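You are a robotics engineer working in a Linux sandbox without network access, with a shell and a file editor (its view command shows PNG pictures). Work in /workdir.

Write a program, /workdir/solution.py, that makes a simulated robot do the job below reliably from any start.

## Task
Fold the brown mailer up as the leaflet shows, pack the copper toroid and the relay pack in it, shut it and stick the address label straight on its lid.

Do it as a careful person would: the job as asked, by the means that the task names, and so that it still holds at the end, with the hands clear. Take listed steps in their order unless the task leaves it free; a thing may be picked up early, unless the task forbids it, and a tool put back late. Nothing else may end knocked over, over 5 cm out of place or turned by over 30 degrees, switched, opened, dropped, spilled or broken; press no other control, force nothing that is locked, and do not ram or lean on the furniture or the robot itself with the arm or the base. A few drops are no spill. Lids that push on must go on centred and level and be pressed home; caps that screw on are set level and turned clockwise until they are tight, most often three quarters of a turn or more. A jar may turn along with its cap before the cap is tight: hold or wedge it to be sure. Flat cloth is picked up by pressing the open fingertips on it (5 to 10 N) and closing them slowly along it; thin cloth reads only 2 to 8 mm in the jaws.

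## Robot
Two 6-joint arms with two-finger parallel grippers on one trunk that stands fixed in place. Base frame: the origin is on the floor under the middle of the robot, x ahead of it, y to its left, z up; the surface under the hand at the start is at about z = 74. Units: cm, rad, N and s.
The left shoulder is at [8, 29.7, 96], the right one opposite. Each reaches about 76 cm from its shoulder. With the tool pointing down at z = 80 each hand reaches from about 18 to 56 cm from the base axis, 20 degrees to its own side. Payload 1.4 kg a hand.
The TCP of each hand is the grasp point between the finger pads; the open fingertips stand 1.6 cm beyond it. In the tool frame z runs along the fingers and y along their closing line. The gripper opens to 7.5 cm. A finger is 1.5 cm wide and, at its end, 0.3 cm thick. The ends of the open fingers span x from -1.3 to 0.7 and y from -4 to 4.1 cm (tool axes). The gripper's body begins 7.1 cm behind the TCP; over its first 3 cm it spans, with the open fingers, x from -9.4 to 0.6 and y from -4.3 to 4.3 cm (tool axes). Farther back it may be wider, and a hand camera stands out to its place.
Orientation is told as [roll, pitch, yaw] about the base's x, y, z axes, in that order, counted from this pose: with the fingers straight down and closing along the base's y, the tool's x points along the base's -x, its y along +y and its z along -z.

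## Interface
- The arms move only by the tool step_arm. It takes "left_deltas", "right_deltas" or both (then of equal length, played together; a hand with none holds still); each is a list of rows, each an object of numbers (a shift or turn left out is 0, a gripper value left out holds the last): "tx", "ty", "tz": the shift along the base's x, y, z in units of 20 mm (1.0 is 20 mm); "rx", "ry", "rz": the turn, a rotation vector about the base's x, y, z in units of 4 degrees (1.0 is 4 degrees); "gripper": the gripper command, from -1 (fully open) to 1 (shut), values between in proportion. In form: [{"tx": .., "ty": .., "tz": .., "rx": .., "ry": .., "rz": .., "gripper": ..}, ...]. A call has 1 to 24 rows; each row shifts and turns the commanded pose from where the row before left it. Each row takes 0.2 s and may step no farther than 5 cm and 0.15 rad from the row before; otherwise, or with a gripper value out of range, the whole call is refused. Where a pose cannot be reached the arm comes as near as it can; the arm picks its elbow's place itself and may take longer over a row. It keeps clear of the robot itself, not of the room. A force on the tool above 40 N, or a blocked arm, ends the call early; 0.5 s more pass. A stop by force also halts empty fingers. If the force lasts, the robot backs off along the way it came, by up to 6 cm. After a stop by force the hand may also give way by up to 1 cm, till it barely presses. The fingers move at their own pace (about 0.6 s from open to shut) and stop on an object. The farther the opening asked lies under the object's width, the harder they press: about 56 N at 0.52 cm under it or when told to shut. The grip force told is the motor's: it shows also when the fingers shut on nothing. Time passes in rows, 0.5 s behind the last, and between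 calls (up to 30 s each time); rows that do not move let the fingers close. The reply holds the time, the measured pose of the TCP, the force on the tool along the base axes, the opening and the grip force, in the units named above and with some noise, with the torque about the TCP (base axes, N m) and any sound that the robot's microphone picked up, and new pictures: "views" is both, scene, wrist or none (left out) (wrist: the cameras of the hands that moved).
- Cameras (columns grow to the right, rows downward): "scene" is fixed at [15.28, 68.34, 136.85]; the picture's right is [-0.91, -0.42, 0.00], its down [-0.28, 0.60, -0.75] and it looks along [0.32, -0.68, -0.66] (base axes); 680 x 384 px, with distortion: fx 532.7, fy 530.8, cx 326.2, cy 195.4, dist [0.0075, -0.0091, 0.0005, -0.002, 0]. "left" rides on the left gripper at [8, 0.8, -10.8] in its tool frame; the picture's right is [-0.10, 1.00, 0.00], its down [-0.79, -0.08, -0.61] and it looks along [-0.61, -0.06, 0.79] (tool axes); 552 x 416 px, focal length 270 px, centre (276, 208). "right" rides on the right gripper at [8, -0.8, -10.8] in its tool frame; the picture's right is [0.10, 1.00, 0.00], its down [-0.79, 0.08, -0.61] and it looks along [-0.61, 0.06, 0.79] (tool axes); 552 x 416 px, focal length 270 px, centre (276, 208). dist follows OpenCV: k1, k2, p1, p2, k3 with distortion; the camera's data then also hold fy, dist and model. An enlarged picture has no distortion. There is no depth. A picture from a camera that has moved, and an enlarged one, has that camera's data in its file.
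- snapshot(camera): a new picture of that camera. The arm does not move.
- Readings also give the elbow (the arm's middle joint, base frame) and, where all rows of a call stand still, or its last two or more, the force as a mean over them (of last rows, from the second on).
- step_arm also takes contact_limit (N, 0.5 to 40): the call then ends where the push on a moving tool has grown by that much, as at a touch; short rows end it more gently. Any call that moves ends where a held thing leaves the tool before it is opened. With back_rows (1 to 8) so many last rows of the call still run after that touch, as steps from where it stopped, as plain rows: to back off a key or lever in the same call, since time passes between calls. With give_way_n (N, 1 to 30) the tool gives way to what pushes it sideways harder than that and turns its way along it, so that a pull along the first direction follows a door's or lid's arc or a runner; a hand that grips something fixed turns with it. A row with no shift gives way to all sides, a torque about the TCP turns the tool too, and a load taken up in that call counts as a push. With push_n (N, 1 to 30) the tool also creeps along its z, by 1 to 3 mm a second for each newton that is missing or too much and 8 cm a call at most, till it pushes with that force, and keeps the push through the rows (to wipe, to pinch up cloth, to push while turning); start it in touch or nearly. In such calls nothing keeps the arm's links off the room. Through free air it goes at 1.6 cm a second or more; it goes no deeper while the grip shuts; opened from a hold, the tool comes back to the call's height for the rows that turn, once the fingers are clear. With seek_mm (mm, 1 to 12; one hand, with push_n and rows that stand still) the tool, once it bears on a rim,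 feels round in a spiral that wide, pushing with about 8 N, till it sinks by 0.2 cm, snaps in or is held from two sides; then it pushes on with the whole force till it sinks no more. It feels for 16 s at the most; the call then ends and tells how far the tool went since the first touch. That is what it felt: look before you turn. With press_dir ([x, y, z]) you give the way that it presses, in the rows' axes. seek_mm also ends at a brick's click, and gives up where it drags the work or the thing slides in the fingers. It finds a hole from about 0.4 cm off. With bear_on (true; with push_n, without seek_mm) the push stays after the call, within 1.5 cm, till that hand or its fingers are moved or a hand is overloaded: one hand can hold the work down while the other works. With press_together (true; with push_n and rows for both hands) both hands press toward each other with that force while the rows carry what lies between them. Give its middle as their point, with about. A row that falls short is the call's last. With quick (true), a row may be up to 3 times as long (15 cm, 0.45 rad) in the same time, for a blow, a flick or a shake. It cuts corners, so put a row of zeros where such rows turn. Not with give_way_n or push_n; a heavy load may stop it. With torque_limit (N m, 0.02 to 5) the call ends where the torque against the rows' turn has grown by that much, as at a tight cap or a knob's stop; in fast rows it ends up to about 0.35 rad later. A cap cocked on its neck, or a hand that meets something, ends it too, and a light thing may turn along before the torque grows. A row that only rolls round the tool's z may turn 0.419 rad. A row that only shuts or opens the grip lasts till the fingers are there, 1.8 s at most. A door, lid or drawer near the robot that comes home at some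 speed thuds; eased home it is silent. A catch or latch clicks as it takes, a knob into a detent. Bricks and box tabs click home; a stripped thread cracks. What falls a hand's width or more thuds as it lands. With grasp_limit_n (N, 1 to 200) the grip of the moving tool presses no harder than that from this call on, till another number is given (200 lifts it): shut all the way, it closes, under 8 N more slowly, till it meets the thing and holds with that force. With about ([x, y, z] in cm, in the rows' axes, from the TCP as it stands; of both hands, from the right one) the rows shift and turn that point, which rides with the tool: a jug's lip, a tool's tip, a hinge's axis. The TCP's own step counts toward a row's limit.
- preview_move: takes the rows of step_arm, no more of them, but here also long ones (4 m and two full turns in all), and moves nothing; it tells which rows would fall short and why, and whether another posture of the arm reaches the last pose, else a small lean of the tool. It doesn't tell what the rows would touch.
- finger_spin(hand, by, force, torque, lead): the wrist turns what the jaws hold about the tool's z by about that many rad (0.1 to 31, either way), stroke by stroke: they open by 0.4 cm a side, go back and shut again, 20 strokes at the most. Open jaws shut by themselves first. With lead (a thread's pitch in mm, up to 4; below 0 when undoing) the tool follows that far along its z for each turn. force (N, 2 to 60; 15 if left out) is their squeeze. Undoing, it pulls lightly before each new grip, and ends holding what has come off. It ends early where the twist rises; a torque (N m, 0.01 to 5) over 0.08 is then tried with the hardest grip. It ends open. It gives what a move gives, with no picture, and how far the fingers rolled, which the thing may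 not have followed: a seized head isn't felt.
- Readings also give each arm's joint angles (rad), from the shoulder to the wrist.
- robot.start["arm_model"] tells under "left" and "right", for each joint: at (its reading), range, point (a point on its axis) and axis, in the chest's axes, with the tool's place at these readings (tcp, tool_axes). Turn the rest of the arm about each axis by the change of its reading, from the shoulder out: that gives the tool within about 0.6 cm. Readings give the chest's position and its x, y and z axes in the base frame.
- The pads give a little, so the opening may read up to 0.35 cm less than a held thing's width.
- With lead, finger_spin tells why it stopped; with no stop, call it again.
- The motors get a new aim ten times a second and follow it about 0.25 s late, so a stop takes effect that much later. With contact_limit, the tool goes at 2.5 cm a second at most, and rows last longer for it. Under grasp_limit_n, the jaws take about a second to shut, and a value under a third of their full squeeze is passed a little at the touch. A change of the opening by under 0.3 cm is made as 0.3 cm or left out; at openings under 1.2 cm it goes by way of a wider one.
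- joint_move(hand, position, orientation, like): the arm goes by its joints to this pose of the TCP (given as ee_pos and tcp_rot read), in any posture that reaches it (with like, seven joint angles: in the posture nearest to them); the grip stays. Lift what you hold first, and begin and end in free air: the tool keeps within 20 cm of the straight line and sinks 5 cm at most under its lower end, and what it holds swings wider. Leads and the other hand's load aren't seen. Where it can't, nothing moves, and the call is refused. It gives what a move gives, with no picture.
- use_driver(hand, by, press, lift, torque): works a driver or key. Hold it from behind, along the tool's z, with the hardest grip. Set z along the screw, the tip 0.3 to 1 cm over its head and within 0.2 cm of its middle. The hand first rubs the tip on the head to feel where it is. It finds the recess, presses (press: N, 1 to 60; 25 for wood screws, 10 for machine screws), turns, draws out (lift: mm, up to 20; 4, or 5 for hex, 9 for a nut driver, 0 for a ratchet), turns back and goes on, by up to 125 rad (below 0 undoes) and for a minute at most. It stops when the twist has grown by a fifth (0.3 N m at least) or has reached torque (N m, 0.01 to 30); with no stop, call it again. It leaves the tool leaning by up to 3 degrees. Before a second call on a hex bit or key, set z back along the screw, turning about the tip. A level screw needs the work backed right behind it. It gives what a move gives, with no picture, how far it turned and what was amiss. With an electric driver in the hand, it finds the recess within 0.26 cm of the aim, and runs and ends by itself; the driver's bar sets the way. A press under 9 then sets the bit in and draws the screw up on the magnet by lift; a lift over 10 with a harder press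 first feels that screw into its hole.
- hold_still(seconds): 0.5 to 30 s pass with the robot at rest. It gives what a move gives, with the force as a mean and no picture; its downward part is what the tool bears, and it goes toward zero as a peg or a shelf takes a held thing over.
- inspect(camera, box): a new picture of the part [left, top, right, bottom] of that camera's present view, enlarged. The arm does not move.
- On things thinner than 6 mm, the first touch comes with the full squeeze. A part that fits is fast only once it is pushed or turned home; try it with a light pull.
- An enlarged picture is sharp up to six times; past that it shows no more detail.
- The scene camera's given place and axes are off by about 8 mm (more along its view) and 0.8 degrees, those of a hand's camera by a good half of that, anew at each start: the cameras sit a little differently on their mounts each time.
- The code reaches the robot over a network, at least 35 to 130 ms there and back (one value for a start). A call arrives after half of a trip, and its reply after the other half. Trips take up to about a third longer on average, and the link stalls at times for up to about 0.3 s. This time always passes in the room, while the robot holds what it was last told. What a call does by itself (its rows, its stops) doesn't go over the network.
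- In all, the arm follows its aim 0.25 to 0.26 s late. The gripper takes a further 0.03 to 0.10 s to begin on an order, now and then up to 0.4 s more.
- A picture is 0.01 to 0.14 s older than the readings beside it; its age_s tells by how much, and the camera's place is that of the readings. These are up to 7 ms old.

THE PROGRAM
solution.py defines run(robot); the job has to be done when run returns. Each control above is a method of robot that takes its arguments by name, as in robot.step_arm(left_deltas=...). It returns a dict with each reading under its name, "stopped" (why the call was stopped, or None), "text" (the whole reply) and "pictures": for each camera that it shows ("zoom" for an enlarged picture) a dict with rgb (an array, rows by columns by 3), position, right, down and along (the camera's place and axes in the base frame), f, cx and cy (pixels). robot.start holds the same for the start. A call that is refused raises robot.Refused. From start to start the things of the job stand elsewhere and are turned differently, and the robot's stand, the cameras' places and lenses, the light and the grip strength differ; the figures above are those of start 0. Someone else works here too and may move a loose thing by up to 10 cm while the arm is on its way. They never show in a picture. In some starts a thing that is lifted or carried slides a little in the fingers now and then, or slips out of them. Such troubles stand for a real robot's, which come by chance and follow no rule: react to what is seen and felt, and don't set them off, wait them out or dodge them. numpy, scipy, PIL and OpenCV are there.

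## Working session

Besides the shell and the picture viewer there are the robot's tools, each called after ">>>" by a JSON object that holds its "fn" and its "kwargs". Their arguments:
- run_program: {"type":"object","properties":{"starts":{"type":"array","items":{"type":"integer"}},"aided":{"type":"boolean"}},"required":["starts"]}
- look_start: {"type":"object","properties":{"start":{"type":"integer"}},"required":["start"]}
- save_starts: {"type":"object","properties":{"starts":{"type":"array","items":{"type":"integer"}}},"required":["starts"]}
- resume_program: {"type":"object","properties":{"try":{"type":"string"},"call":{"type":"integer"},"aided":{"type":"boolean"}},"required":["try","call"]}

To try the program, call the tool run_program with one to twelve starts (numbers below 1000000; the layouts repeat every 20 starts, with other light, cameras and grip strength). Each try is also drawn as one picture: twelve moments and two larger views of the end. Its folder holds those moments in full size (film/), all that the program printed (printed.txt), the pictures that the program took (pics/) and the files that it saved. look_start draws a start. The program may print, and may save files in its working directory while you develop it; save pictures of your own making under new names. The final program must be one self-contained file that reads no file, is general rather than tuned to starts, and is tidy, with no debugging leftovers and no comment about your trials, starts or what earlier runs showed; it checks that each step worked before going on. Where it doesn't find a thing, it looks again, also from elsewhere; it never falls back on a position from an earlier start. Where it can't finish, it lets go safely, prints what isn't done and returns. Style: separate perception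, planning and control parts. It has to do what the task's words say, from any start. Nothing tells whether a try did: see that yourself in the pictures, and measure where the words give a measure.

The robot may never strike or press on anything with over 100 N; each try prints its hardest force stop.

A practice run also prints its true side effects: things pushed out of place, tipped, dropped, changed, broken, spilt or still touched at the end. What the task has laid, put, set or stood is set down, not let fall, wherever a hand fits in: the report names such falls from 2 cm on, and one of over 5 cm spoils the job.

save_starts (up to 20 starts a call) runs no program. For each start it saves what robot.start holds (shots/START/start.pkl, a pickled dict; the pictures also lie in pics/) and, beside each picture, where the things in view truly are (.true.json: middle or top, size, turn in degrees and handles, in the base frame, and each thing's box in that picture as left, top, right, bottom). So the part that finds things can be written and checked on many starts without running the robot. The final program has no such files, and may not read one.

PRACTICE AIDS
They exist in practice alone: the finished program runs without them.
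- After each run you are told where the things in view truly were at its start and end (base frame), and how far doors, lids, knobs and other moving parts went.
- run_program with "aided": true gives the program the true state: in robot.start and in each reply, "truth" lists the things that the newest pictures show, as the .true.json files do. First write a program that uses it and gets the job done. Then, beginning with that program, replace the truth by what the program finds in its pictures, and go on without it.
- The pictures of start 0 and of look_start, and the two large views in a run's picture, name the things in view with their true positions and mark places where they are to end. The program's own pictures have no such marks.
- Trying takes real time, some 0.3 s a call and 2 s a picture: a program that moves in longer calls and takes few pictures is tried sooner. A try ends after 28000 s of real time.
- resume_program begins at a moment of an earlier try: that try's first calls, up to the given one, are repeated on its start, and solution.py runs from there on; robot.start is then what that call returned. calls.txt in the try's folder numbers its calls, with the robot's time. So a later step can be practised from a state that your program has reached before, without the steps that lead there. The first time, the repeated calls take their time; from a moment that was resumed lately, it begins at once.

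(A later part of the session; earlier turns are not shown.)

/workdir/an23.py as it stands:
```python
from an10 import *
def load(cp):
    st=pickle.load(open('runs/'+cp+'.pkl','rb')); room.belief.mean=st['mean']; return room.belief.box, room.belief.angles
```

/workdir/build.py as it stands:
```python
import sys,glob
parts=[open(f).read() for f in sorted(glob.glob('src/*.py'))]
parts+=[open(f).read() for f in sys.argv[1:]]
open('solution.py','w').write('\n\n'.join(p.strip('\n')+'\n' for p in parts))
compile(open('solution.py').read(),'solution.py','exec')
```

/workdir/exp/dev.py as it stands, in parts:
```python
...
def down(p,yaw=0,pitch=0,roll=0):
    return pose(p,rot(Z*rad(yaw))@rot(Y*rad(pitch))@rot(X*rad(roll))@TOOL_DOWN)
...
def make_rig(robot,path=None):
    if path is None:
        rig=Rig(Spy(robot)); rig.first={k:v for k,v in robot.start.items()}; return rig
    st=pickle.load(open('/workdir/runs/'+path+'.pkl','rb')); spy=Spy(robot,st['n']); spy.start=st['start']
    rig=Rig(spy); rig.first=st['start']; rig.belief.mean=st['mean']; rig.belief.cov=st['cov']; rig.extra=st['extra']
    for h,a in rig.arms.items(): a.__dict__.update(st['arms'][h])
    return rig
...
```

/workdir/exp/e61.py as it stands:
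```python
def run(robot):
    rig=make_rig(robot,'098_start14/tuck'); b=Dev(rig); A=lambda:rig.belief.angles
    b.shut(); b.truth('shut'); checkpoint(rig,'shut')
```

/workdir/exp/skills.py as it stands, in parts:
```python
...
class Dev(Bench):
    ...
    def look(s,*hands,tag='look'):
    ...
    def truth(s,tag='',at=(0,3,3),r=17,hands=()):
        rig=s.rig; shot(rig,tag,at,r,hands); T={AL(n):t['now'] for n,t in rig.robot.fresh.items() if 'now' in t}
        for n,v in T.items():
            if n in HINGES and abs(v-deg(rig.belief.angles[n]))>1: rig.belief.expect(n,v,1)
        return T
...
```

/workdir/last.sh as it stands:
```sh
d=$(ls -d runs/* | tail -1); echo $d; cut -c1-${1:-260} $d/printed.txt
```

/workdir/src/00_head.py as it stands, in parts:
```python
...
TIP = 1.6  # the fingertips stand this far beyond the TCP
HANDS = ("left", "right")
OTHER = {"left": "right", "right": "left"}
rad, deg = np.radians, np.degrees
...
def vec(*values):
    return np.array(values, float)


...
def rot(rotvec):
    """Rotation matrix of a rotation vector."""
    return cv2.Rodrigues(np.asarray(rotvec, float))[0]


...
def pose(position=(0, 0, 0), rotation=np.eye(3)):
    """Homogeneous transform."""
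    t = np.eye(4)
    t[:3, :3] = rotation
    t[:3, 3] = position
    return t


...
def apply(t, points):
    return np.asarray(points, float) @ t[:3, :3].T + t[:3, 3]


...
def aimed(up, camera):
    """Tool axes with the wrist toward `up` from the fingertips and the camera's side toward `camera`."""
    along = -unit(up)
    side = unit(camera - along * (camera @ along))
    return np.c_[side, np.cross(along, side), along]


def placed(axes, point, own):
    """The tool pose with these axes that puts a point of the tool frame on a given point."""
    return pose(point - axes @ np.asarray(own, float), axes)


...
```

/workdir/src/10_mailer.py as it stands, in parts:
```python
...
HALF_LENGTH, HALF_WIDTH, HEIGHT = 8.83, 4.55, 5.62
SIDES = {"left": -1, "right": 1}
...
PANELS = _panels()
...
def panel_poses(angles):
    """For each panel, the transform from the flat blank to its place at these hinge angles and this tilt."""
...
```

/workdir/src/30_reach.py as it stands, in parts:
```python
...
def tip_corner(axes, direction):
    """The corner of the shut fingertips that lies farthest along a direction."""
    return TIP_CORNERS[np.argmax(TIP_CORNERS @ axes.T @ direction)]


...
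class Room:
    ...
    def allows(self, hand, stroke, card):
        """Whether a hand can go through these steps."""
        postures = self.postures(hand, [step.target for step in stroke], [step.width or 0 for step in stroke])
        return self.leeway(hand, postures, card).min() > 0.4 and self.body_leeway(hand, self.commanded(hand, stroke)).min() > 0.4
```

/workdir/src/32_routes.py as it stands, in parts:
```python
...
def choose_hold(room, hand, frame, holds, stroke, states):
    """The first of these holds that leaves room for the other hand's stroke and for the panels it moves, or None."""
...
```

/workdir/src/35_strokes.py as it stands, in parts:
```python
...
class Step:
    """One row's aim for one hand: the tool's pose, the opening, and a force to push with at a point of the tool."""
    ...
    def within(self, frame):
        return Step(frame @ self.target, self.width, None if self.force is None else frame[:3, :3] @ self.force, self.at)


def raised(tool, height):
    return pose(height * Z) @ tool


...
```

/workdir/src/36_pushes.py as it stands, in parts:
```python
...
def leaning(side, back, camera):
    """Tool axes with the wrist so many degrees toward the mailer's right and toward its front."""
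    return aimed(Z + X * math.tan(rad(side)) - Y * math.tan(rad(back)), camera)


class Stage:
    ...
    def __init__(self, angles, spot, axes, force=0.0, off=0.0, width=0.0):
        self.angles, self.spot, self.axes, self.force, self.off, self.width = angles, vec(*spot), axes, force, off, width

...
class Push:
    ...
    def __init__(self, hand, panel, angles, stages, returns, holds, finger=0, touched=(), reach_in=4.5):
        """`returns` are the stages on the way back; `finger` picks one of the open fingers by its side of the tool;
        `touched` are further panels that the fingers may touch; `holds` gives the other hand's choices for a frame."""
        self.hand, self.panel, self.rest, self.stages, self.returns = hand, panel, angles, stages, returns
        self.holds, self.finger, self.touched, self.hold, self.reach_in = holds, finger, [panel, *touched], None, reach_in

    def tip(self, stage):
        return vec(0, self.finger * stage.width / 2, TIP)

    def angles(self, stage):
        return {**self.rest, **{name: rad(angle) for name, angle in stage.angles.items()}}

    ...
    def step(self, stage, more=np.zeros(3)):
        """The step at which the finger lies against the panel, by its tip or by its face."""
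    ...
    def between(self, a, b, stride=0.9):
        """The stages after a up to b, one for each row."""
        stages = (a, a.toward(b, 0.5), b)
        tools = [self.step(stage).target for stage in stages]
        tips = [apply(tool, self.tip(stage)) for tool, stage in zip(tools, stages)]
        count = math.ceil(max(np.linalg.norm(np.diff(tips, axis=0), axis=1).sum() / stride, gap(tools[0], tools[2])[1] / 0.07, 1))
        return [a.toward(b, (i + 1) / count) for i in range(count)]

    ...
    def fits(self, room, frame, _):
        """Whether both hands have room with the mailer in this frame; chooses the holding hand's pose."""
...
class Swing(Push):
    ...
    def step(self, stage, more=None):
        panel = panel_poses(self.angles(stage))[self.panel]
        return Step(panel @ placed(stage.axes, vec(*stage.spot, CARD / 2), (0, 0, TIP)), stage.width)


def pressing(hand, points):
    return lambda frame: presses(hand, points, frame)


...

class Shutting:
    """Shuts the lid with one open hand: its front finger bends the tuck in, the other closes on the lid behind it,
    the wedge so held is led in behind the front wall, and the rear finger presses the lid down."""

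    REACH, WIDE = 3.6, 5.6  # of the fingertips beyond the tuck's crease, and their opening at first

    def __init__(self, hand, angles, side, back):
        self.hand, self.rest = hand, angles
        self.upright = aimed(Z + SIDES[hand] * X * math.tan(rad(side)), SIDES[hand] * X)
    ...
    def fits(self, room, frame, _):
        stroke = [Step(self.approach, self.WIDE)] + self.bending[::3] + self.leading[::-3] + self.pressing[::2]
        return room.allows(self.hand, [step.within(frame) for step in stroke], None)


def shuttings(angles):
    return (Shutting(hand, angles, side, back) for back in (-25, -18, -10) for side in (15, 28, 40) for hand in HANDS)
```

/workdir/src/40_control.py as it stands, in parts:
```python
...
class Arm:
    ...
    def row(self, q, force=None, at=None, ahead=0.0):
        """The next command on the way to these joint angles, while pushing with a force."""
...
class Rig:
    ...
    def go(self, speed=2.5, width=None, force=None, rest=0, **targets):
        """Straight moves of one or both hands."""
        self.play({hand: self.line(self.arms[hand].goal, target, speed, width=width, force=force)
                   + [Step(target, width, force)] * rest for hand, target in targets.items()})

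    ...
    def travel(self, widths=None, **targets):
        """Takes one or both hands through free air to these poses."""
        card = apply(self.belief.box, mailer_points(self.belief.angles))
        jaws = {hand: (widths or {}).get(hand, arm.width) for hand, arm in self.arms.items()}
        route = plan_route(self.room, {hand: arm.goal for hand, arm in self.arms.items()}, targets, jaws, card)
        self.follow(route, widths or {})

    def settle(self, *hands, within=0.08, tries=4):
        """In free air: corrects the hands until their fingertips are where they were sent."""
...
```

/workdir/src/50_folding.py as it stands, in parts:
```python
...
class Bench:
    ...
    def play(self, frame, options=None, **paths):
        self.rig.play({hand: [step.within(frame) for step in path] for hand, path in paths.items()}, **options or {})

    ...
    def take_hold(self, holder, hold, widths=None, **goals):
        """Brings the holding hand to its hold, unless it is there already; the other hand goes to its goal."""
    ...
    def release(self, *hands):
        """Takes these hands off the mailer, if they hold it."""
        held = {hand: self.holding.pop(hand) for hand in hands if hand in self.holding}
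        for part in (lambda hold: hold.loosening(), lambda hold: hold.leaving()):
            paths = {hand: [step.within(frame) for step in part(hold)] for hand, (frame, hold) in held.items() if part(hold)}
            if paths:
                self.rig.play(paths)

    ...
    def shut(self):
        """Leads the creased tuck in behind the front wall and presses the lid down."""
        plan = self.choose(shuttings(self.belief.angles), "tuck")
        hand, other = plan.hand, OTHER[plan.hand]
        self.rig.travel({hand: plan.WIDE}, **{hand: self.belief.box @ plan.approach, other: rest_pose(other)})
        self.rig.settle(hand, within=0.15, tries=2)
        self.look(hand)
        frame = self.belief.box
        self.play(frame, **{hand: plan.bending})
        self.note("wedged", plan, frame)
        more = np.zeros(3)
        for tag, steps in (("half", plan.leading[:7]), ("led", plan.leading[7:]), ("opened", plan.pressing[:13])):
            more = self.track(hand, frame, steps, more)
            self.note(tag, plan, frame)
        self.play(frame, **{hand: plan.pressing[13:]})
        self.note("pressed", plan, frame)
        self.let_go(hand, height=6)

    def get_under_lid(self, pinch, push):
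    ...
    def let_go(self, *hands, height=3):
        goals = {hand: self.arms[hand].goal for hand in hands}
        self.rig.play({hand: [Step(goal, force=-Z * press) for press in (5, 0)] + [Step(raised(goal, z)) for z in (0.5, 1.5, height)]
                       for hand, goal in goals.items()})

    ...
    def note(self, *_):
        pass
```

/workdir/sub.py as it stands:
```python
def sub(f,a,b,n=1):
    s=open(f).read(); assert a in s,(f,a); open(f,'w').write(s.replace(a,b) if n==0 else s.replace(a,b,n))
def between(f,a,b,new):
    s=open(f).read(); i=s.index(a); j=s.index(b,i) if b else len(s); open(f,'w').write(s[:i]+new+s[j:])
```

```bash
cd /workdir && python3 - <<'E'
from sub import *
between('src/36_pushes.py','    def __init__(self, hand, angles, side, back):','    def step(self, panel, state','''    def __init__(self, hand, angles, side, first, last):
        """The wrist leans to the side throughout, and to the front by `first` and at most `last` degrees."""
        self.hand, self.rest = hand, angles
        self.upright = aimed(Z + SIDES[hand] * X * math.tan(rad(side)), SIDES[hand] * X)
        start, bent = vec(deg(angles["lid"]), deg(angles["tuck"]), first), vec(10, 102, -14)
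        wedge = lambda lid, tuck: (lid + tuck / 2 - 90, 2 * self.REACH * math.cos(rad(tuck / 2)))
        mixes = lambda a, b, count: np.linspace(a, b, count + 1)[1:]
        self.approach = raised(self.step("tuck", start[:2], first, self.WIDE).target, 2.5)
        self.bending = [Step(raised(self.approach, -down), self.WIDE) for down in (1, 1.8, 2.4)]
        self.bending += [self.step("tuck", row[:2], row[2], self.WIDE, row[3]) for row in mixes([*start, 0.8], [*bent, 3], 7)]
        self.bending += [self.step("tuck", row[:2], *row[2:], 3) for row in mixes([*bent, self.WIDE], [11, 132, *wedge(11, 132)], 4)]
        self.bending += [self.step("lid", (11, 90), *wedge(11, tuck), 2.5) for tuck in (144, 156, 168, 180, 180)]
        self.leading = [self.step("lid", (lid, 90), lid - 3, 0, 5.5) for lid in mixes(11, last + 3, 12)]
        self.pressing = [self.step("lid", (lid, 90), lean, 0.6 + self.REACH * math.sin(rad(lid - lean)), 5)
                         for lid, lean in np.vstack([mixes([last + 3, last], [73, 38], 4), mixes([73, 38], [77, 0], 6)])]
        self.pressing += [self.step("lid", (lid, 90), 0, width, force) for lid, width, force in (
            (78, 5.3, 5), (79, 6.4, 5), (83, 6.4, 6), (87, 6.4, 8), (90, 6.4, 10), (90, 6.4, 13), (90, 6.4, 13))]

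''')
between('src/36_pushes.py','    return (Shutting(hand','','''    return (Shutting(hand, angles, side, first, last) for last in (60, 54) for first in (-8, 4) for side in (20, 30, 40)
            for hand in HANDS)
''')
between('src/50_folding.py','        more = np.zeros(3)\n        for tag','        self.note("pressed"','''        self.play(frame, **{hand: plan.leading})
        self.note("led", plan, frame)
        self.play(frame, **{hand: plan.pressing[:12]})
        self.note("opened", plan, frame)
        self.play(frame, **{hand: plan.pressing[12:]})
''')
E
cat > an21.py <<'E'
from an23 import *
F,B=load('098_start14/tuck')
for x,yaw in ((35,-98),(37,-98),(39,-98),(41,-98),(35,-90),(37,-90),(39,-90),(41,-90)):
  F=pose((x,-3,74),rot(Z*rad(yaw))); print(x,yaw,''.join(str(int(p.fits(room,F,None))) for p in shuttings(B)))
E
python3 an21.py;  python3 build.py exp/dev.py exp/skills.py exp/e61.py
```

```text
35 -98 010010010010011111011111
37 -98 010111011111010111011111
39 -98 000101010111000101010111
41 -98 000101010101000101010101
35 -90 010101010101011111111111
37 -90 011111011111011111011111
39 -90 000111011111000111011111
41 -90 000001000111000001000111
```

>>> {"fn": "resume_program", "kwargs": {"try": "098_start14", "call": 397, "aided": true}}

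```text
start 14: the program ran to its end; ended at 714 s after 13 calls; force stops 0; side effects: none; picture: runs/106_start14/film.png
truly, at the start (base frame, cm): brown mailer middle [38.2, 2.4, 74.1], turned -85.0 degrees; copper toroid middle [48.5, 26.3, 74.8], turned 20.0 degrees; brown mailer inside top [38.6, 2.4, 74.3], turned -85.0 degrees; relay pack middle [32.5, 27.2, 74.8], turned -124.0 degrees; address label middle [57.9, -29.0, 81.6], turned -109.0 degrees; brown mailer left wall top middle [36.9, 17.1, 74.1], turned to -0.0 degrees (shut 90.0, open 0.0); brown mailer left inner wall middle [36.7, 20.1, 74.1], turned to -0.0 degrees (shut 90.0, open 0.0); brown mailer left outer wall middle [37.2, 14.0, 74.1], turned to -0.0 degrees (shut 90.0, open 0.0); brown mailer right front ear middle [32.0, -8.7, 74.1], turned to -0.0 degrees (shut 90.0, open 0.0); brown mailer left front ear middle [30.2, 12.1, 74.1], turned to -0.0 degrees (shut 90.0, open 0.0); brown mailer front wall middle [31.0, 1.7, 74.1], turned to 0.0 degrees (shut 90.0, open 0.0); brown mailer left back ear middle [44.5, 13.4, 74.1], turned to 0.0 degrees (shut 90.0, open 0.0); brown mailer right outer wall middle [39.3, -9.2, 74.1], turned to -0.0 degrees (shut 90.0, open 0.0); brown mailer right wall top middle [39.5, -12.4, 74.1], turned to -0.0 degrees (shut 90.0, open 0.0); brown mailer right inner wall middle [39.8, -15.4, 74.1], turned to -0.0 degrees (shut 90.0, open 0.0); brown mailer left lid wing middle [51.8, 13.3, 74.1], turned to 0.0 degrees (shut 90.0, open 0.0)
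truly, at the end (base frame, cm): brown mailer middle [37.9, -3.6, 74.1], turned -98.0 degrees; copper toroid middle [48.5, 26.3, 74.8], turned 20.0 degrees; brown mailer inside top [38.3, -3.7, 74.3], turned -98.0 degrees; relay pack middle [32.5, 27.2, 74.8], turned -124.0 degrees; address label middle [57.9, -29.0, 81.6], turned -109.0 degrees; brown mailer tuck flap middle [34.2, -3.2, 81.9], turned to 106.5 degrees (shut 90.0, open 0.0); brown mailer lid middle [38.6, -3.7, 82.0], turned to 57.7 degrees (shut 90.0, open 0.0); brown mailer left lid wing middle [38.6, 4.1, 80.3], turned to 88.8 degrees (shut 90.0, open 0.0); brown mailer left wall top middle [39.0, 4.8, 79.8], turned to 82.1 degrees (shut 90.0, open 0.0); brown mailer front wall middle [33.3, -3.0, 76.9], turned to 89.4 degrees (shut 90.0, open 0.0); brown mailer right lid wing middle [36.5, -11.3, 80.3], turned to 88.1 degrees (shut 90.0, open 0.0); brown mailer right wall top middle [36.7, -12.1, 79.8], turned to 80.6 degrees (shut 90.0, open 0.0); brown mailer back wall middle [42.3, -4.2, 77.0], turned to 91.1 degrees (shut 90.0, open 0.0); brown mailer left inner wall middle [39.0, 4.4, 77.1], turned to 97.1 degrees (shut 90.0, open 0.0); brown mailer left outer wall middle [39.0, 5.1, 77.0], turned to 89.5 degrees (shut 90.0, open 0.0); brown mailer right inner wall middle [36.8, -11.7, 77.1], turned to 98.5 degrees (shut 90.0, open 0.0)
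truly, parts that move: brown mailer left wall top turns from 90 (shut) to 0 (open) degrees: -0 at the start, -0 to 82.1 on the way, 82.1 at the end; brown mailer left inner wall turns from 90 (shut) to 0 (open) degrees: -0 at the start, -0 to 97.1 on the way, 97.1 at the end; brown mailer left outer wall turns from 90 (shut) to 0 (open) degrees: -0 at the start, -0 to 89.6 on the way, 89.5 at the end; brown mailer right front ear turns from 90 (shut) to 0 (open) degrees: -0 at the start, -0 to 89.4 on the way, 89.4 at the end; brown mailer left front ear turns from 90 (shut) to 0 (open) degrees: -0 at the start, -0 to -0 on the way, -0 at the end; brown mailer front wall turns from 90 (shut) to 0 (open) degrees: 0 at the start, 0 to 89.5 on the way, 89.4 at the end; brown mailer left back ear turns from 90 (shut) to 0 (open) degrees: 0 at the start, 0 to 0 on the way, 0 at the end; brown mailer right outer wall turns from 90 (shut) to 0 (open) degrees: -0 at the start, -0 to 89.6 on the way, 89.6 at the end
1 look n 91 box 38.83 -3.09 -97.9 true [39.0, -3.1, 74.1] -98.0 0 back=89/88 front=89/88 li=97/97 lo=89/88 lt=82/82 lg=88/89 lid=-1/0 rfe=89/89 ri=98/98 rg=88/88 tuck=60/59 t 698.9
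     lag [0.16 0.07 0.28] tip [-0.72  3.79 10.52] w 0.75 21.3 clicks 0
2 wedged [39.5, -3.2, 74.1] -97.0 0 bw=91 fw=89 liw=97 llw=88 low=89 lwt=82 lid=9 riw=98 rlw=88 rwt=80 tf=172
     lag [-0.24  0.17  0.71] tip [-0.36 -0.11  7.71] w 0.75 21.4 clicks 0
3 led [39.1, -3.2, 74.1] -98.0 0 bw=91 fw=89 liw=97 llw=88 low=89 lwt=82 lid=59 riw=98 rlw=88 rwt=80 tf=172
     lag [-0.36  0.07  0.62] tip [-0.17 -3.6   6.31] w 6.44 0.3 clicks 0
4 opened [38.3, -3.6, 74.1] -98.0 0 bw=91 fw=89 liw=97 llw=88 low=89 lwt=82 lid=85 riw=98 rlw=88 rwt=80 tf=99
     lag [-0.66  0.23  0.49] tip [ 0.09 -3.83  5.73] w 6.44 0.0 clicks 0
5 pressed [38.3, -3.6, 74.1] -98.0 0 bw=91 fw=89 liw=97 llw=88 low=89 lwt=82 lid=91 rfe=89 riw=98 rlw=88 tf=99
6 shut [37.9, -3.6, 74.1] -98.0 0 bw=91 fw=89 liw=97 llw=88 low=89 lwt=82 lid=57 riw=98 rlw=88 rwt=80 tf=106
CHECKPOINT shut call 410
```

```bash
cd /workdir && ./last.sh 240
```

```text
runs/106_start14
1 look n 91 box 38.83 -3.09 -97.9 true [39.0, -3.1, 74.1] -98.0 0 back=89/88 front=89/88 li=97/97 lo=89/88 lt=82/82 lg=88/89 lid=-1/0 rfe=89/89 ri=98/98 rg=88/88 tuck=60/59 t 698.9
     lag [0.16 0.07 0.28] tip [-0.72  3.79 10.52] w 0.75 21.3 clicks 0
2 wedged [39.5, -3.2, 74.1] -97.0 0 bw=91 fw=89 liw=97 llw=88 low=89 lwt=82 lid=9 riw=98 rlw=88 rwt=80 tf=172
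     lag [-0.24  0.17  0.71] tip [-0.36 -0.11  7.71] w 0.75 21.4 clicks 0
3 led [39.1, -3.2, 74.1] -98.0 0 bw=91 fw=89 liw=97 llw=88 low=89 lwt=82 lid=59 riw=98 rlw=88 rwt=80 tf=172
     lag [-0.36  0.07  0.62] tip [-0.17 -3.6   6.31] w 6.44 0.3 clicks 0
4 opened [38.3, -3.6, 74.1] -98.0 0 bw=91 fw=89 liw=97 llw=88 low=89 lwt=82 lid=85 riw=98 rlw=88 rwt=80 tf=99
     lag [-0.66  0.23  0.49] tip [ 0.09 -3.83  5.73] w 6.44 0.0 clicks 0
5 pressed [38.3, -3.6, 74.1] -98.0 0 bw=91 fw=89 liw=97 llw=88 low=89 lwt=82 lid=91 rfe=89 riw=98 rlw=88 tf=99
6 shut [37.9, -3.6, 74.1] -98.0 0 bw=91 fw=89 liw=97 llw=88 low=89 lwt=82 lid=57 riw=98 rlw=88 rwt=80 tf=106
CHECKPOINT shut call 410
```

```bash
cd /workdir
cat > exp/e62.py <<'E'
def run(robot):
    rig=make_rig(robot,'106_start14/shut'); b=Dev(rig); A=lambda:rig.belief.angles
    b.look('right'); F=rig.belief.box; h='right'
    ax=aimed(Z+X*math.tan(rad(15))-Y*math.tan(rad(10)),X); c=tip_corner(ax,-Z)
    at=lambda lid,l=7.6,off=0:placed(ax,apply(panel_poses({**A(),'lid':rad(lid)})['lid'],vec(0,10.17+l,0))+off*Z,c)
    rig.go(width=0,right=F@at(58,off=3)); rig.settle(h)
    b.play(F,right=[Step(at(58,off=o)) for o in (2,1,0.3)]+[Step(at(l),force=-Z*3) for l in (62,66,70,75,80,85,90)])
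    b.truth('down')
    for f in (8,15,22,27):
        b.play(F,right=[Step(at(90),force=-Z*f)]*3); print(f,rig.reply['right_wrist_force'],rig.reply.get('heard'),b.tip(h,F))
    b.truth('hard')
    for i in range(3):
        rig.robot.hold_still(seconds=30); b.truth('dwell')
    b.play(F,right=[Step(at(90),force=-Z*f) for f in (15,5,0)]+[Step(at(90,off=o)) for o in (0.5,1.5,3,5,7)])
    b.truth('free',hands=('right',))
    rig.robot.hold_still(seconds=30); b.truth('later')
E
python3 build.py exp/dev.py exp/skills.py exp/e62.py
```

```text
(no output)
```

>>> {"fn": "resume_program", "kwargs": {"try": "106_start14", "call": 410, "aided": true}}

```text
start 14: the program ran to its end; ended at 854 s after 24 calls; force stops 0; side effects: none; picture: runs/107_start14/film.png
truly, at the start (base frame, cm): brown mailer middle [38.2, 2.4, 74.1], turned -85.0 degrees; copper toroid middle [48.5, 26.3, 74.8], turned 20.0 degrees; brown mailer inside top [38.6, 2.4, 74.3], turned -85.0 degrees; relay pack middle [32.5, 27.2, 74.8], turned -124.0 degrees; address label middle [57.9, -29.0, 81.6], turned -109.0 degrees; brown mailer left wall top middle [36.9, 17.1, 74.1], turned to -0.0 degrees (shut 90.0, open 0.0); brown mailer left inner wall middle [36.7, 20.1, 74.1], turned to -0.0 degrees (shut 90.0, open 0.0); brown mailer left outer wall middle [37.2, 14.0, 74.1], turned to -0.0 degrees (shut 90.0, open 0.0); brown mailer right front ear middle [32.0, -8.7, 74.1], turned to -0.0 degrees (shut 90.0, open 0.0); brown mailer left front ear middle [30.2, 12.1, 74.1], turned to -0.0 degrees (shut 90.0, open 0.0); brown mailer front wall middle [31.0, 1.7, 74.1], turned to 0.0 degrees (shut 90.0, open 0.0); brown mailer left back ear middle [44.5, 13.4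, 74.1], turned to 0.0 degrees (shut 90.0, open 0.0); brown mailer right outer wall middle [39.3, -9.2, 74.1], turned to -0.0 degrees (shut 90.0, open 0.0); brown mailer right wall top middle [39.5, -12.4, 74.1], turned to -0.0 degrees (shut 90.0, open 0.0); brown mailer right inner wall middle [39.8, -15.4, 74.1], turned to -0.0 degrees (shut 90.0, open 0.0); brown mailer left lid wing middle [51.8, 13.3, 74.1], turned to 0.0 degrees (shut 90.0, open 0.0)
truly, at the end (base frame, cm): brown mailer middle [37.4, -3.9, 74.1], turned -97.0 degrees; copper toroid middle [48.5, 26.3, 74.8], turned 20.0 degrees; brown mailer inside top [37.8, -4.0, 74.3], turned -97.0 degrees; relay pack middle [32.5, 27.2, 74.8], turned -124.0 degrees; address label middle [57.9, -29.0, 81.6], turned -109.0 degrees; brown mailer lid middle [37.8, -4.0, 81.5], turned to 65.6 degrees (shut 90.0, open 0.0); brown mailer tuck flap middle [33.5, -3.4, 80.8], turned to 105.4 degrees (shut 90.0, open 0.0); brown mailer left lid wing middle [38.0, 3.8, 79.6], turned to 88.8 degrees (shut 90.0, open 0.0); brown mailer left wall top middle [38.4, 4.5, 79.8], turned to 82.1 degrees (shut 90.0, open 0.0); brown mailer front wall middle [32.8, -3.3, 76.9], turned to 89.4 degrees (shut 90.0, open 0.0); brown mailer right lid wing middle [36.1, -11.6, 79.6], turned to 88.3 degrees (shut 90.0, open 0.0); brown mailer right wall top middle [36.3, -12.4, 79.8], turned to 80.5 degrees (shut 90.0, open 0.0); brown mailer back wall middle [41.8, -4.5, 77.0], turned to 91.2 degrees (shut 90.0, open 0.0); brown mailer left inner wall middle [38.4, 4.2, 77.1], turned to 97.1 degrees (shut 90.0, open 0.0); brown mailer left outer wall middle [38.5, 4.9, 77.0], turned to 89.5 degrees (shut 90.0, open 0.0); brown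 mailer right inner wall middle [36.4, -12.0, 77.1], turned to 98.6 degrees (shut 90.0, open 0.0)
truly, parts that move: brown mailer left wall top turns from 90 (shut) to 0 (open) degrees: -0 at the start, -0 to 82.1 on the way, 82.1 at the end; brown mailer left inner wall turns from 90 (shut) to 0 (open) degrees: -0 at the start, -0 to 97.1 on the way, 97.1 at the end; brown mailer left outer wall turns from 90 (shut) to 0 (open) degrees: -0 at the start, -0 to 89.6 on the way, 89.5 at the end; brown mailer right front ear turns from 90 (shut) to 0 (open) degrees: -0 at the start, -0 to 89.4 on the way, 89.4 at the end; brown mailer left front ear turns from 90 (shut) to 0 (open) degrees: -0 at the start, -0 to -0 on the way, -0 at the end; brown mailer front wall turns from 90 (shut) to 0 (open) degrees: 0 at the start, 0 to 89.5 on the way, 89.4 at the end; brown mailer left back ear turns from 90 (shut) to 0 (open) degrees: 0 at the start, 0 to 0 on the way, 0 at the end; brown mailer right outer wall turns from 90 (shut) to 0 (open) degrees: -0 at the start, -0 to 89.6 on the way, 89.6 at the end
   CHEAT box [38.83 -3.09] -97.9
1 look n 116 box 37.84 -3.63 -97.7 true [37.9, -3.6, 74.1] -98.0 0 back=91/91 front=89/88 li=97/97 lo=89/88 lt=82/82 lg=88/89 lid=57/57 ri=98/98 rt=80/80 rg=88/88 tuck=106/105 t 0.0
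2 down [37.8, -3.8, 74.1] -98.0 0 bw=91 fw=89 liw=97 llw=88 low=89 lwt=82 lid=91 rfe=89 riw=98 rlw=88 tf=99
8 [3.6, 1.3, 10.0] None [-0.7  -3.01  5.51]
15 [3.4, 0.9, 17.9] None [-0.51 -3.21  5.36]
22 [1.3, 0.0, 18.7] None [-0.33 -3.34  5.19]
27 [2.5, 0.4, 20.0] None [-0.33 -3.35  5.19]
3 hard [37.8, -3.8, 74.1] -98.0 0 bw=91 fw=89 liw=97 llw=88 low=89 lwt=82 lid=91 rfe=89 riw=98 rlw=88 tf=99
4 dwell [37.8, -3.8, 74.1] -98.0 0 bw=91 fw=89 liw=97 llw=88 low=89 lwt=82 lid=91 rfe=89 riw=98 rlw=88 tf=99
5 dwell [37.7, -3.8, 74.1] -98.0 0 bw=91 fw=89 liw=97 llw=88 low=89 lwt=82 lid=91 rfe=89 riw=98 rlw=88 tf=99
6 dwell [37.7, -3.8, 74.1] -97.0 0 bw=91 fw=89 liw=97 llw=88 low=89 lwt=82 lid=91 rfe=89 riw=98 rlw=88 tf=99
7 free [37.4, -3.9, 74.1] -97.0 0 bw=91 fw=89 liw=97 llw=88 low=89 lwt=82 lid=65 riw=98 rlw=88 rwt=80 tf=105
8 later [37.4, -3.9, 74.1] -97.0 0 bw=91 fw=89 liw=97 llw=88 low=89 lwt=82 lid=65 riw=98 rlw=88 rwt=80 tf=105
```

```bash
cd /workdir && ./last.sh 240; ls runs/107_start14
```

```text
runs/107_start14
   CHEAT box [38.83 -3.09] -97.9
1 look n 116 box 37.84 -3.63 -97.7 true [37.9, -3.6, 74.1] -98.0 0 back=91/91 front=89/88 li=97/97 lo=89/88 lt=82/82 lg=88/89 lid=57/57 ri=98/98 rt=80/80 rg=88/88 tuck=106/105 t 0.0
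2 down [37.8, -3.8, 74.1] -98.0 0 bw=91 fw=89 liw=97 llw=88 low=89 lwt=82 lid=91 rfe=89 riw=98 rlw=88 tf=99
8 [3.6, 1.3, 10.0] None [-0.7  -3.01  5.51]
15 [3.4, 0.9, 17.9] None [-0.51 -3.21  5.36]
22 [1.3, 0.0, 18.7] None [-0.33 -3.34  5.19]
27 [2.5, 0.4, 20.0] None [-0.33 -3.35  5.19]
3 hard [37.8, -3.8, 74.1] -98.0 0 bw=91 fw=89 liw=97 llw=88 low=89 lwt=82 lid=91 rfe=89 riw=98 rlw=88 tf=99
4 dwell [37.8, -3.8, 74.1] -98.0 0 bw=91 fw=89 liw=97 llw=88 low=89 lwt=82 lid=91 rfe=89 riw=98 rlw=88 tf=99
5 dwell [37.7, -3.8, 74.1] -98.0 0 bw=91 fw=89 liw=97 llw=88 low=89 lwt=82 lid=91 rfe=89 riw=98 rlw=88 tf=99
6 dwell [37.7, -3.8, 74.1] -97.0 0 bw=91 fw=89 liw=97 llw=88 low=89 lwt=82 lid=91 rfe=89 riw=98 rlw=88 tf=99
7 free [37.4, -3.9, 74.1] -97.0 0 bw=91 fw=89 liw=97 llw=88 low=89 lwt=82 lid=65 riw=98 rlw=88 rwt=80 tf=105
8 later [37.4, -3.9, 74.1] -97.0 0 bw=91 fw=89 liw=97 llw=88 low=89 lwt=82 lid=65 riw=98 rlw=88 rwt=80 tf=105
calls.txt
film
film.png
k01_look.pkl
log.txt
pics
printed.txt
s01_look_right.png
s02_down.png
s03_hard.png
s04_dwell.png
s05_dwell.png
s06_dwell.png
s07_free.png
s07_free_right.png
s08_later.png
solution.py
```

```bash
cd /workdir
python3 - <<'E'
from sub import *
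between('src/36_pushes.py','class Shutting:','','''class FrontStop:
    """A finger before the front wall, for the mailer to lean on."""

    width, touched = 0.0, ("front",)

    def __init__(self, axes, along):
        self.tool = placed(axes, vec(along, -HALF_WIDTH, 3.2), tip_corner(axes, Y))
        self.force, self.approach = Y * 0.01, pose(vec(0, -2, 2)) @ self.tool

    def taking(self):
        return [Step(pose(vec(0, -y, z)) @ self.tool) for y, z in ((2, 1), (1.8, 0), (1.2, 0), (0.6, 0), (0, 0))]

    def loosening(self):
        return []

    def leaving(self):
        return [Step(pose(vec(0, -y, 0)) @ self.tool @ pose(-back * Z)) for y, back in ((0.5, 0), (1, 1), (1, 3), (1, 5), (1, 7))]


class Shutting:
    """Shuts the lid with one open hand: its front finger bends the tuck in, the other closes on the lid behind it,
    the wedge so held is led in behind the front wall, and the rear finger presses the lid down. The other hand keeps
    the mailer from sliding while the lid is steep."""

    REACH, WIDE = 3.6, 5.6  # of the fingertips beyond the tuck's crease, and their opening at first

    def __init__(self, hand, angles, side, first):
        """The wrist leans to the side throughout, and at first by so many degrees to the front."""
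        self.hand, self.rest, self.hold = hand, angles, None
        self.upright = aimed(Z + SIDES[hand] * X * math.tan(rad(side)), SIDES[hand] * X)
        start, bent = vec(deg(angles["lid"]), deg(angles["tuck"]), first), vec(10, 100, -20)
        wedge = lambda lid, tuck: (lid + tuck / 2 - 90, 2 * self.REACH * math.cos(rad(tuck / 2)))
        mixes = lambda a, b, count: np.linspace(a, b, count + 1)[1:]
        self.approach = raised(self.step("tuck", start[:2], first, self.WIDE).target, 2.5)
        self.bending = [Step(raised(self.approach, -down), self.WIDE) for down in (1, 1.8, 2.4)]
        self.bending += [self.step("tuck", row[:2], row[2], self.WIDE, row[3]) for row in mixes([*start, 0.8], [*bent, 2.5], 7)]
        self.bending += [self.step("tuck", row[:2], *row[2:], 2.5) for row in mixes([*bent, self.WIDE], [18, 102, *wedge(18, 102)], 4)]
        self.leaning = [self.step("lid", state, *wedge(*state), 2.5, np.interp(state[0], [20, 50], [2, 1]))
                        for state in mixes([18, 102], [46, 106], 9)]
        self.leading = [self.step("lid", state, *wedge(*state), 3, 0.7) for state in mixes([46, 106], [58, 116], 4)]
        self.leading += [self.step("lid", (lid, 90), 26, 3.8, 3.5) for lid in mixes(58, 72, 4)]
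        self.pressing = [self.step("lid", (lid, 90), lean, width, 4) for lid, lean, width in mixes([72, 26, 3.8], [77, 0, 4.4], 5)]
        self.pressing += [self.step("lid", (lid, 90), 0, width, force) for lid, width, force in (
            (78, 5.4, 5), (79, 6.4, 5), (83, 6.4, 6), (87, 6.4, 8), (90, 6.4, 10), (90, 6.4, 13), (90, 6.4, 13))]

    def state(self, lid, tuck):
        return {**self.rest, "lid": rad(lid), "tuck": rad(tuck)}

    def step(self, panel, state, lean, width, down=0.0, forward=0.0):
        """The step with a fingertip on the tuck or the lid, at these angles of the two; the wrist leans to the front."""
        way, axes = 1 if panel == "tuck" else -1, rot(X * rad(lean)) @ self.upright
        spot = vec(SIDES[self.hand], PANELS["tuck"][1][1] + way * self.REACH, 0)
        tip = vec(0.6, -way * np.sign(self.upright[1, 1]) * width / 2, TIP)
        return Step(placed(axes, apply(panel_poses(self.state(*state))[panel], spot), tip), width, -Z * down - Y * forward, tip)

    def fits(self, room, frame, _):
        held = [Step(self.approach, self.WIDE)] + self.bending[::3] + self.leaning[::-4]
        if not room.allows(self.hand, [step.within(frame) for step in held + self.leading[::-3] + self.pressing[::2]], None):
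            return False
        s = -SIDES[self.hand]
        stops = [FrontStop(leaning(s * side, front, s * X), s * along) for along in (1, 2.5) for side in (48, 56) for front in (14, 24)]
        self.hold = choose_hold(room, OTHER[self.hand], frame, stops, held, [self.rest, self.state(46, 106)])
        return self.hold is not None


def shuttings(angles):
    return (Shutting(hand, angles, side, first) for first in (-8, 4) for side in (30, 40) for hand in HANDS)
''')
between('src/50_folding.py','        hand, other = plan.hand, OTHER[plan.hand]\n        self.rig.travel({hand: plan.WIDE}','        self.note("pressed"','''        hand, holder = plan.hand, OTHER[plan.hand]
        self.take_hold(holder, plan.hold, {hand: plan.WIDE}, **{hand: self.belief.box @ plan.approach})
        frame = self.belief.box
        self.play(frame, **{hand: plan.bending})
        self.note("wedged", plan, frame)
        self.play(frame, **{hand: plan.leaning})
        self.note("leaned", plan, frame)
        self.release(holder)
        self.play(frame, **{hand: plan.leading})
        self.note("led", plan, frame)
        self.play(frame, **{hand: plan.pressing})
''')
sub('src/50_folding.py','''        self.note("pressed", plan, frame)
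        self.let_go(hand, height=6)''','''        self.note("pressed", plan, frame)
        self.rig.robot.hold_still(seconds=30)
        self.let_go(hand, height=6)''')
E
cat > an21.py <<'E'
from an23 import *
F,B=load('098_start14/tuck')
for x,yaw in ((35,-98),(37,-98),(39,-98),(41,-98),(35,-90),(37,-90),(39,-90),(41,-90)):
  F=pose((x,-3,74),rot(Z*rad(yaw))); print(x,yaw,' '.join(str(int(p.fits(room,F,None)))+('' if p.hold is None else str(apply(p.hold.tool,[0,0,TIP]).round())) for p in shuttings(B)))
E
python3 an21.py;  python3 build.py exp/dev.py exp/skills.py exp/e61.py
```

```text
35 -98 0 0 1[ 2. -5.  4.] 1[-2. -5.  4.] 0 0 1[ 2. -5.  4.] 1[-2. -5.  4.]
37 -98 0 0 1[ 2. -5.  4.] 1[-2. -5.  4.] 0 0 1[ 2. -5.  4.] 1[-2. -5.  4.]
39 -98 0 0 0 1[-2. -5.  4.] 0 0 0 1[-2. -5.  4.]
41 -98 0 0 0 1[-2. -5.  4.] 0 0 0 1[-2. -5.  4.]
35 -90 0 0 1[ 2. -5.  4.] 1[-2. -5.  4.] 0 0 1[ 2. -5.  4.] 1[-2. -5.  4.]
37 -90 0 0 1[ 2. -5.  4.] 1[-2. -5.  4.] 0 0 1[ 2. -5.  4.] 1[-2. -5.  4.]
39 -90 0 0 1[ 2. -5.  4.] 1[-2. -5.  4.] 0 0 1[ 2. -5.  4.] 1[-2. -5.  4.]
41 -90 0 0 1[ 2. -5.  4.] 1[-2. -5.  4.] 0 0 1[ 2. -5.  4.] 1[-2. -5.  4.]
```

```bash
cd /workdir && ls && cat exp/e61.py && cat last.sh && wc -l src/*.py
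```

```text
an1.py
an10.py
an11.py
an12.py
an13.py
an14.py
an15.py
an16.py
an17.py
an18.py
an19.py
an2.py
an20.py
an21.py
an22.py
an23.py
an3.py
an4.py
an5.py
an6.py
an7.py
an8.py
an9.py
build.py
calfit.py
calmodel.py
coll.pkl
collx.npy
exp
geo0.py
kp.py
last.sh
lay.py
mont.py
old
pics
reach.py
rect.py
runs
shots
solution.py
src
start0
sub.py
v
def run(robot):
    rig=make_rig(robot,'098_start14/tuck'); b=Dev(rig); A=lambda:rig.belief.angles
    b.shut(); b.truth('shut'); checkpoint(rig,'shut')
d=$(ls -d runs/* | tail -1); echo $d; cut -c1-${1:-260} $d/printed.txt
  165 src/00_head.py
   91 src/10_mailer.py
  272 src/20_belief.py
  136 src/30_reach.py
   83 src/32_routes.py
  244 src/35_strokes.py
  307 src/36_pushes.py
  192 src/40_control.py
  351 src/50_folding.py
 1841 total
```

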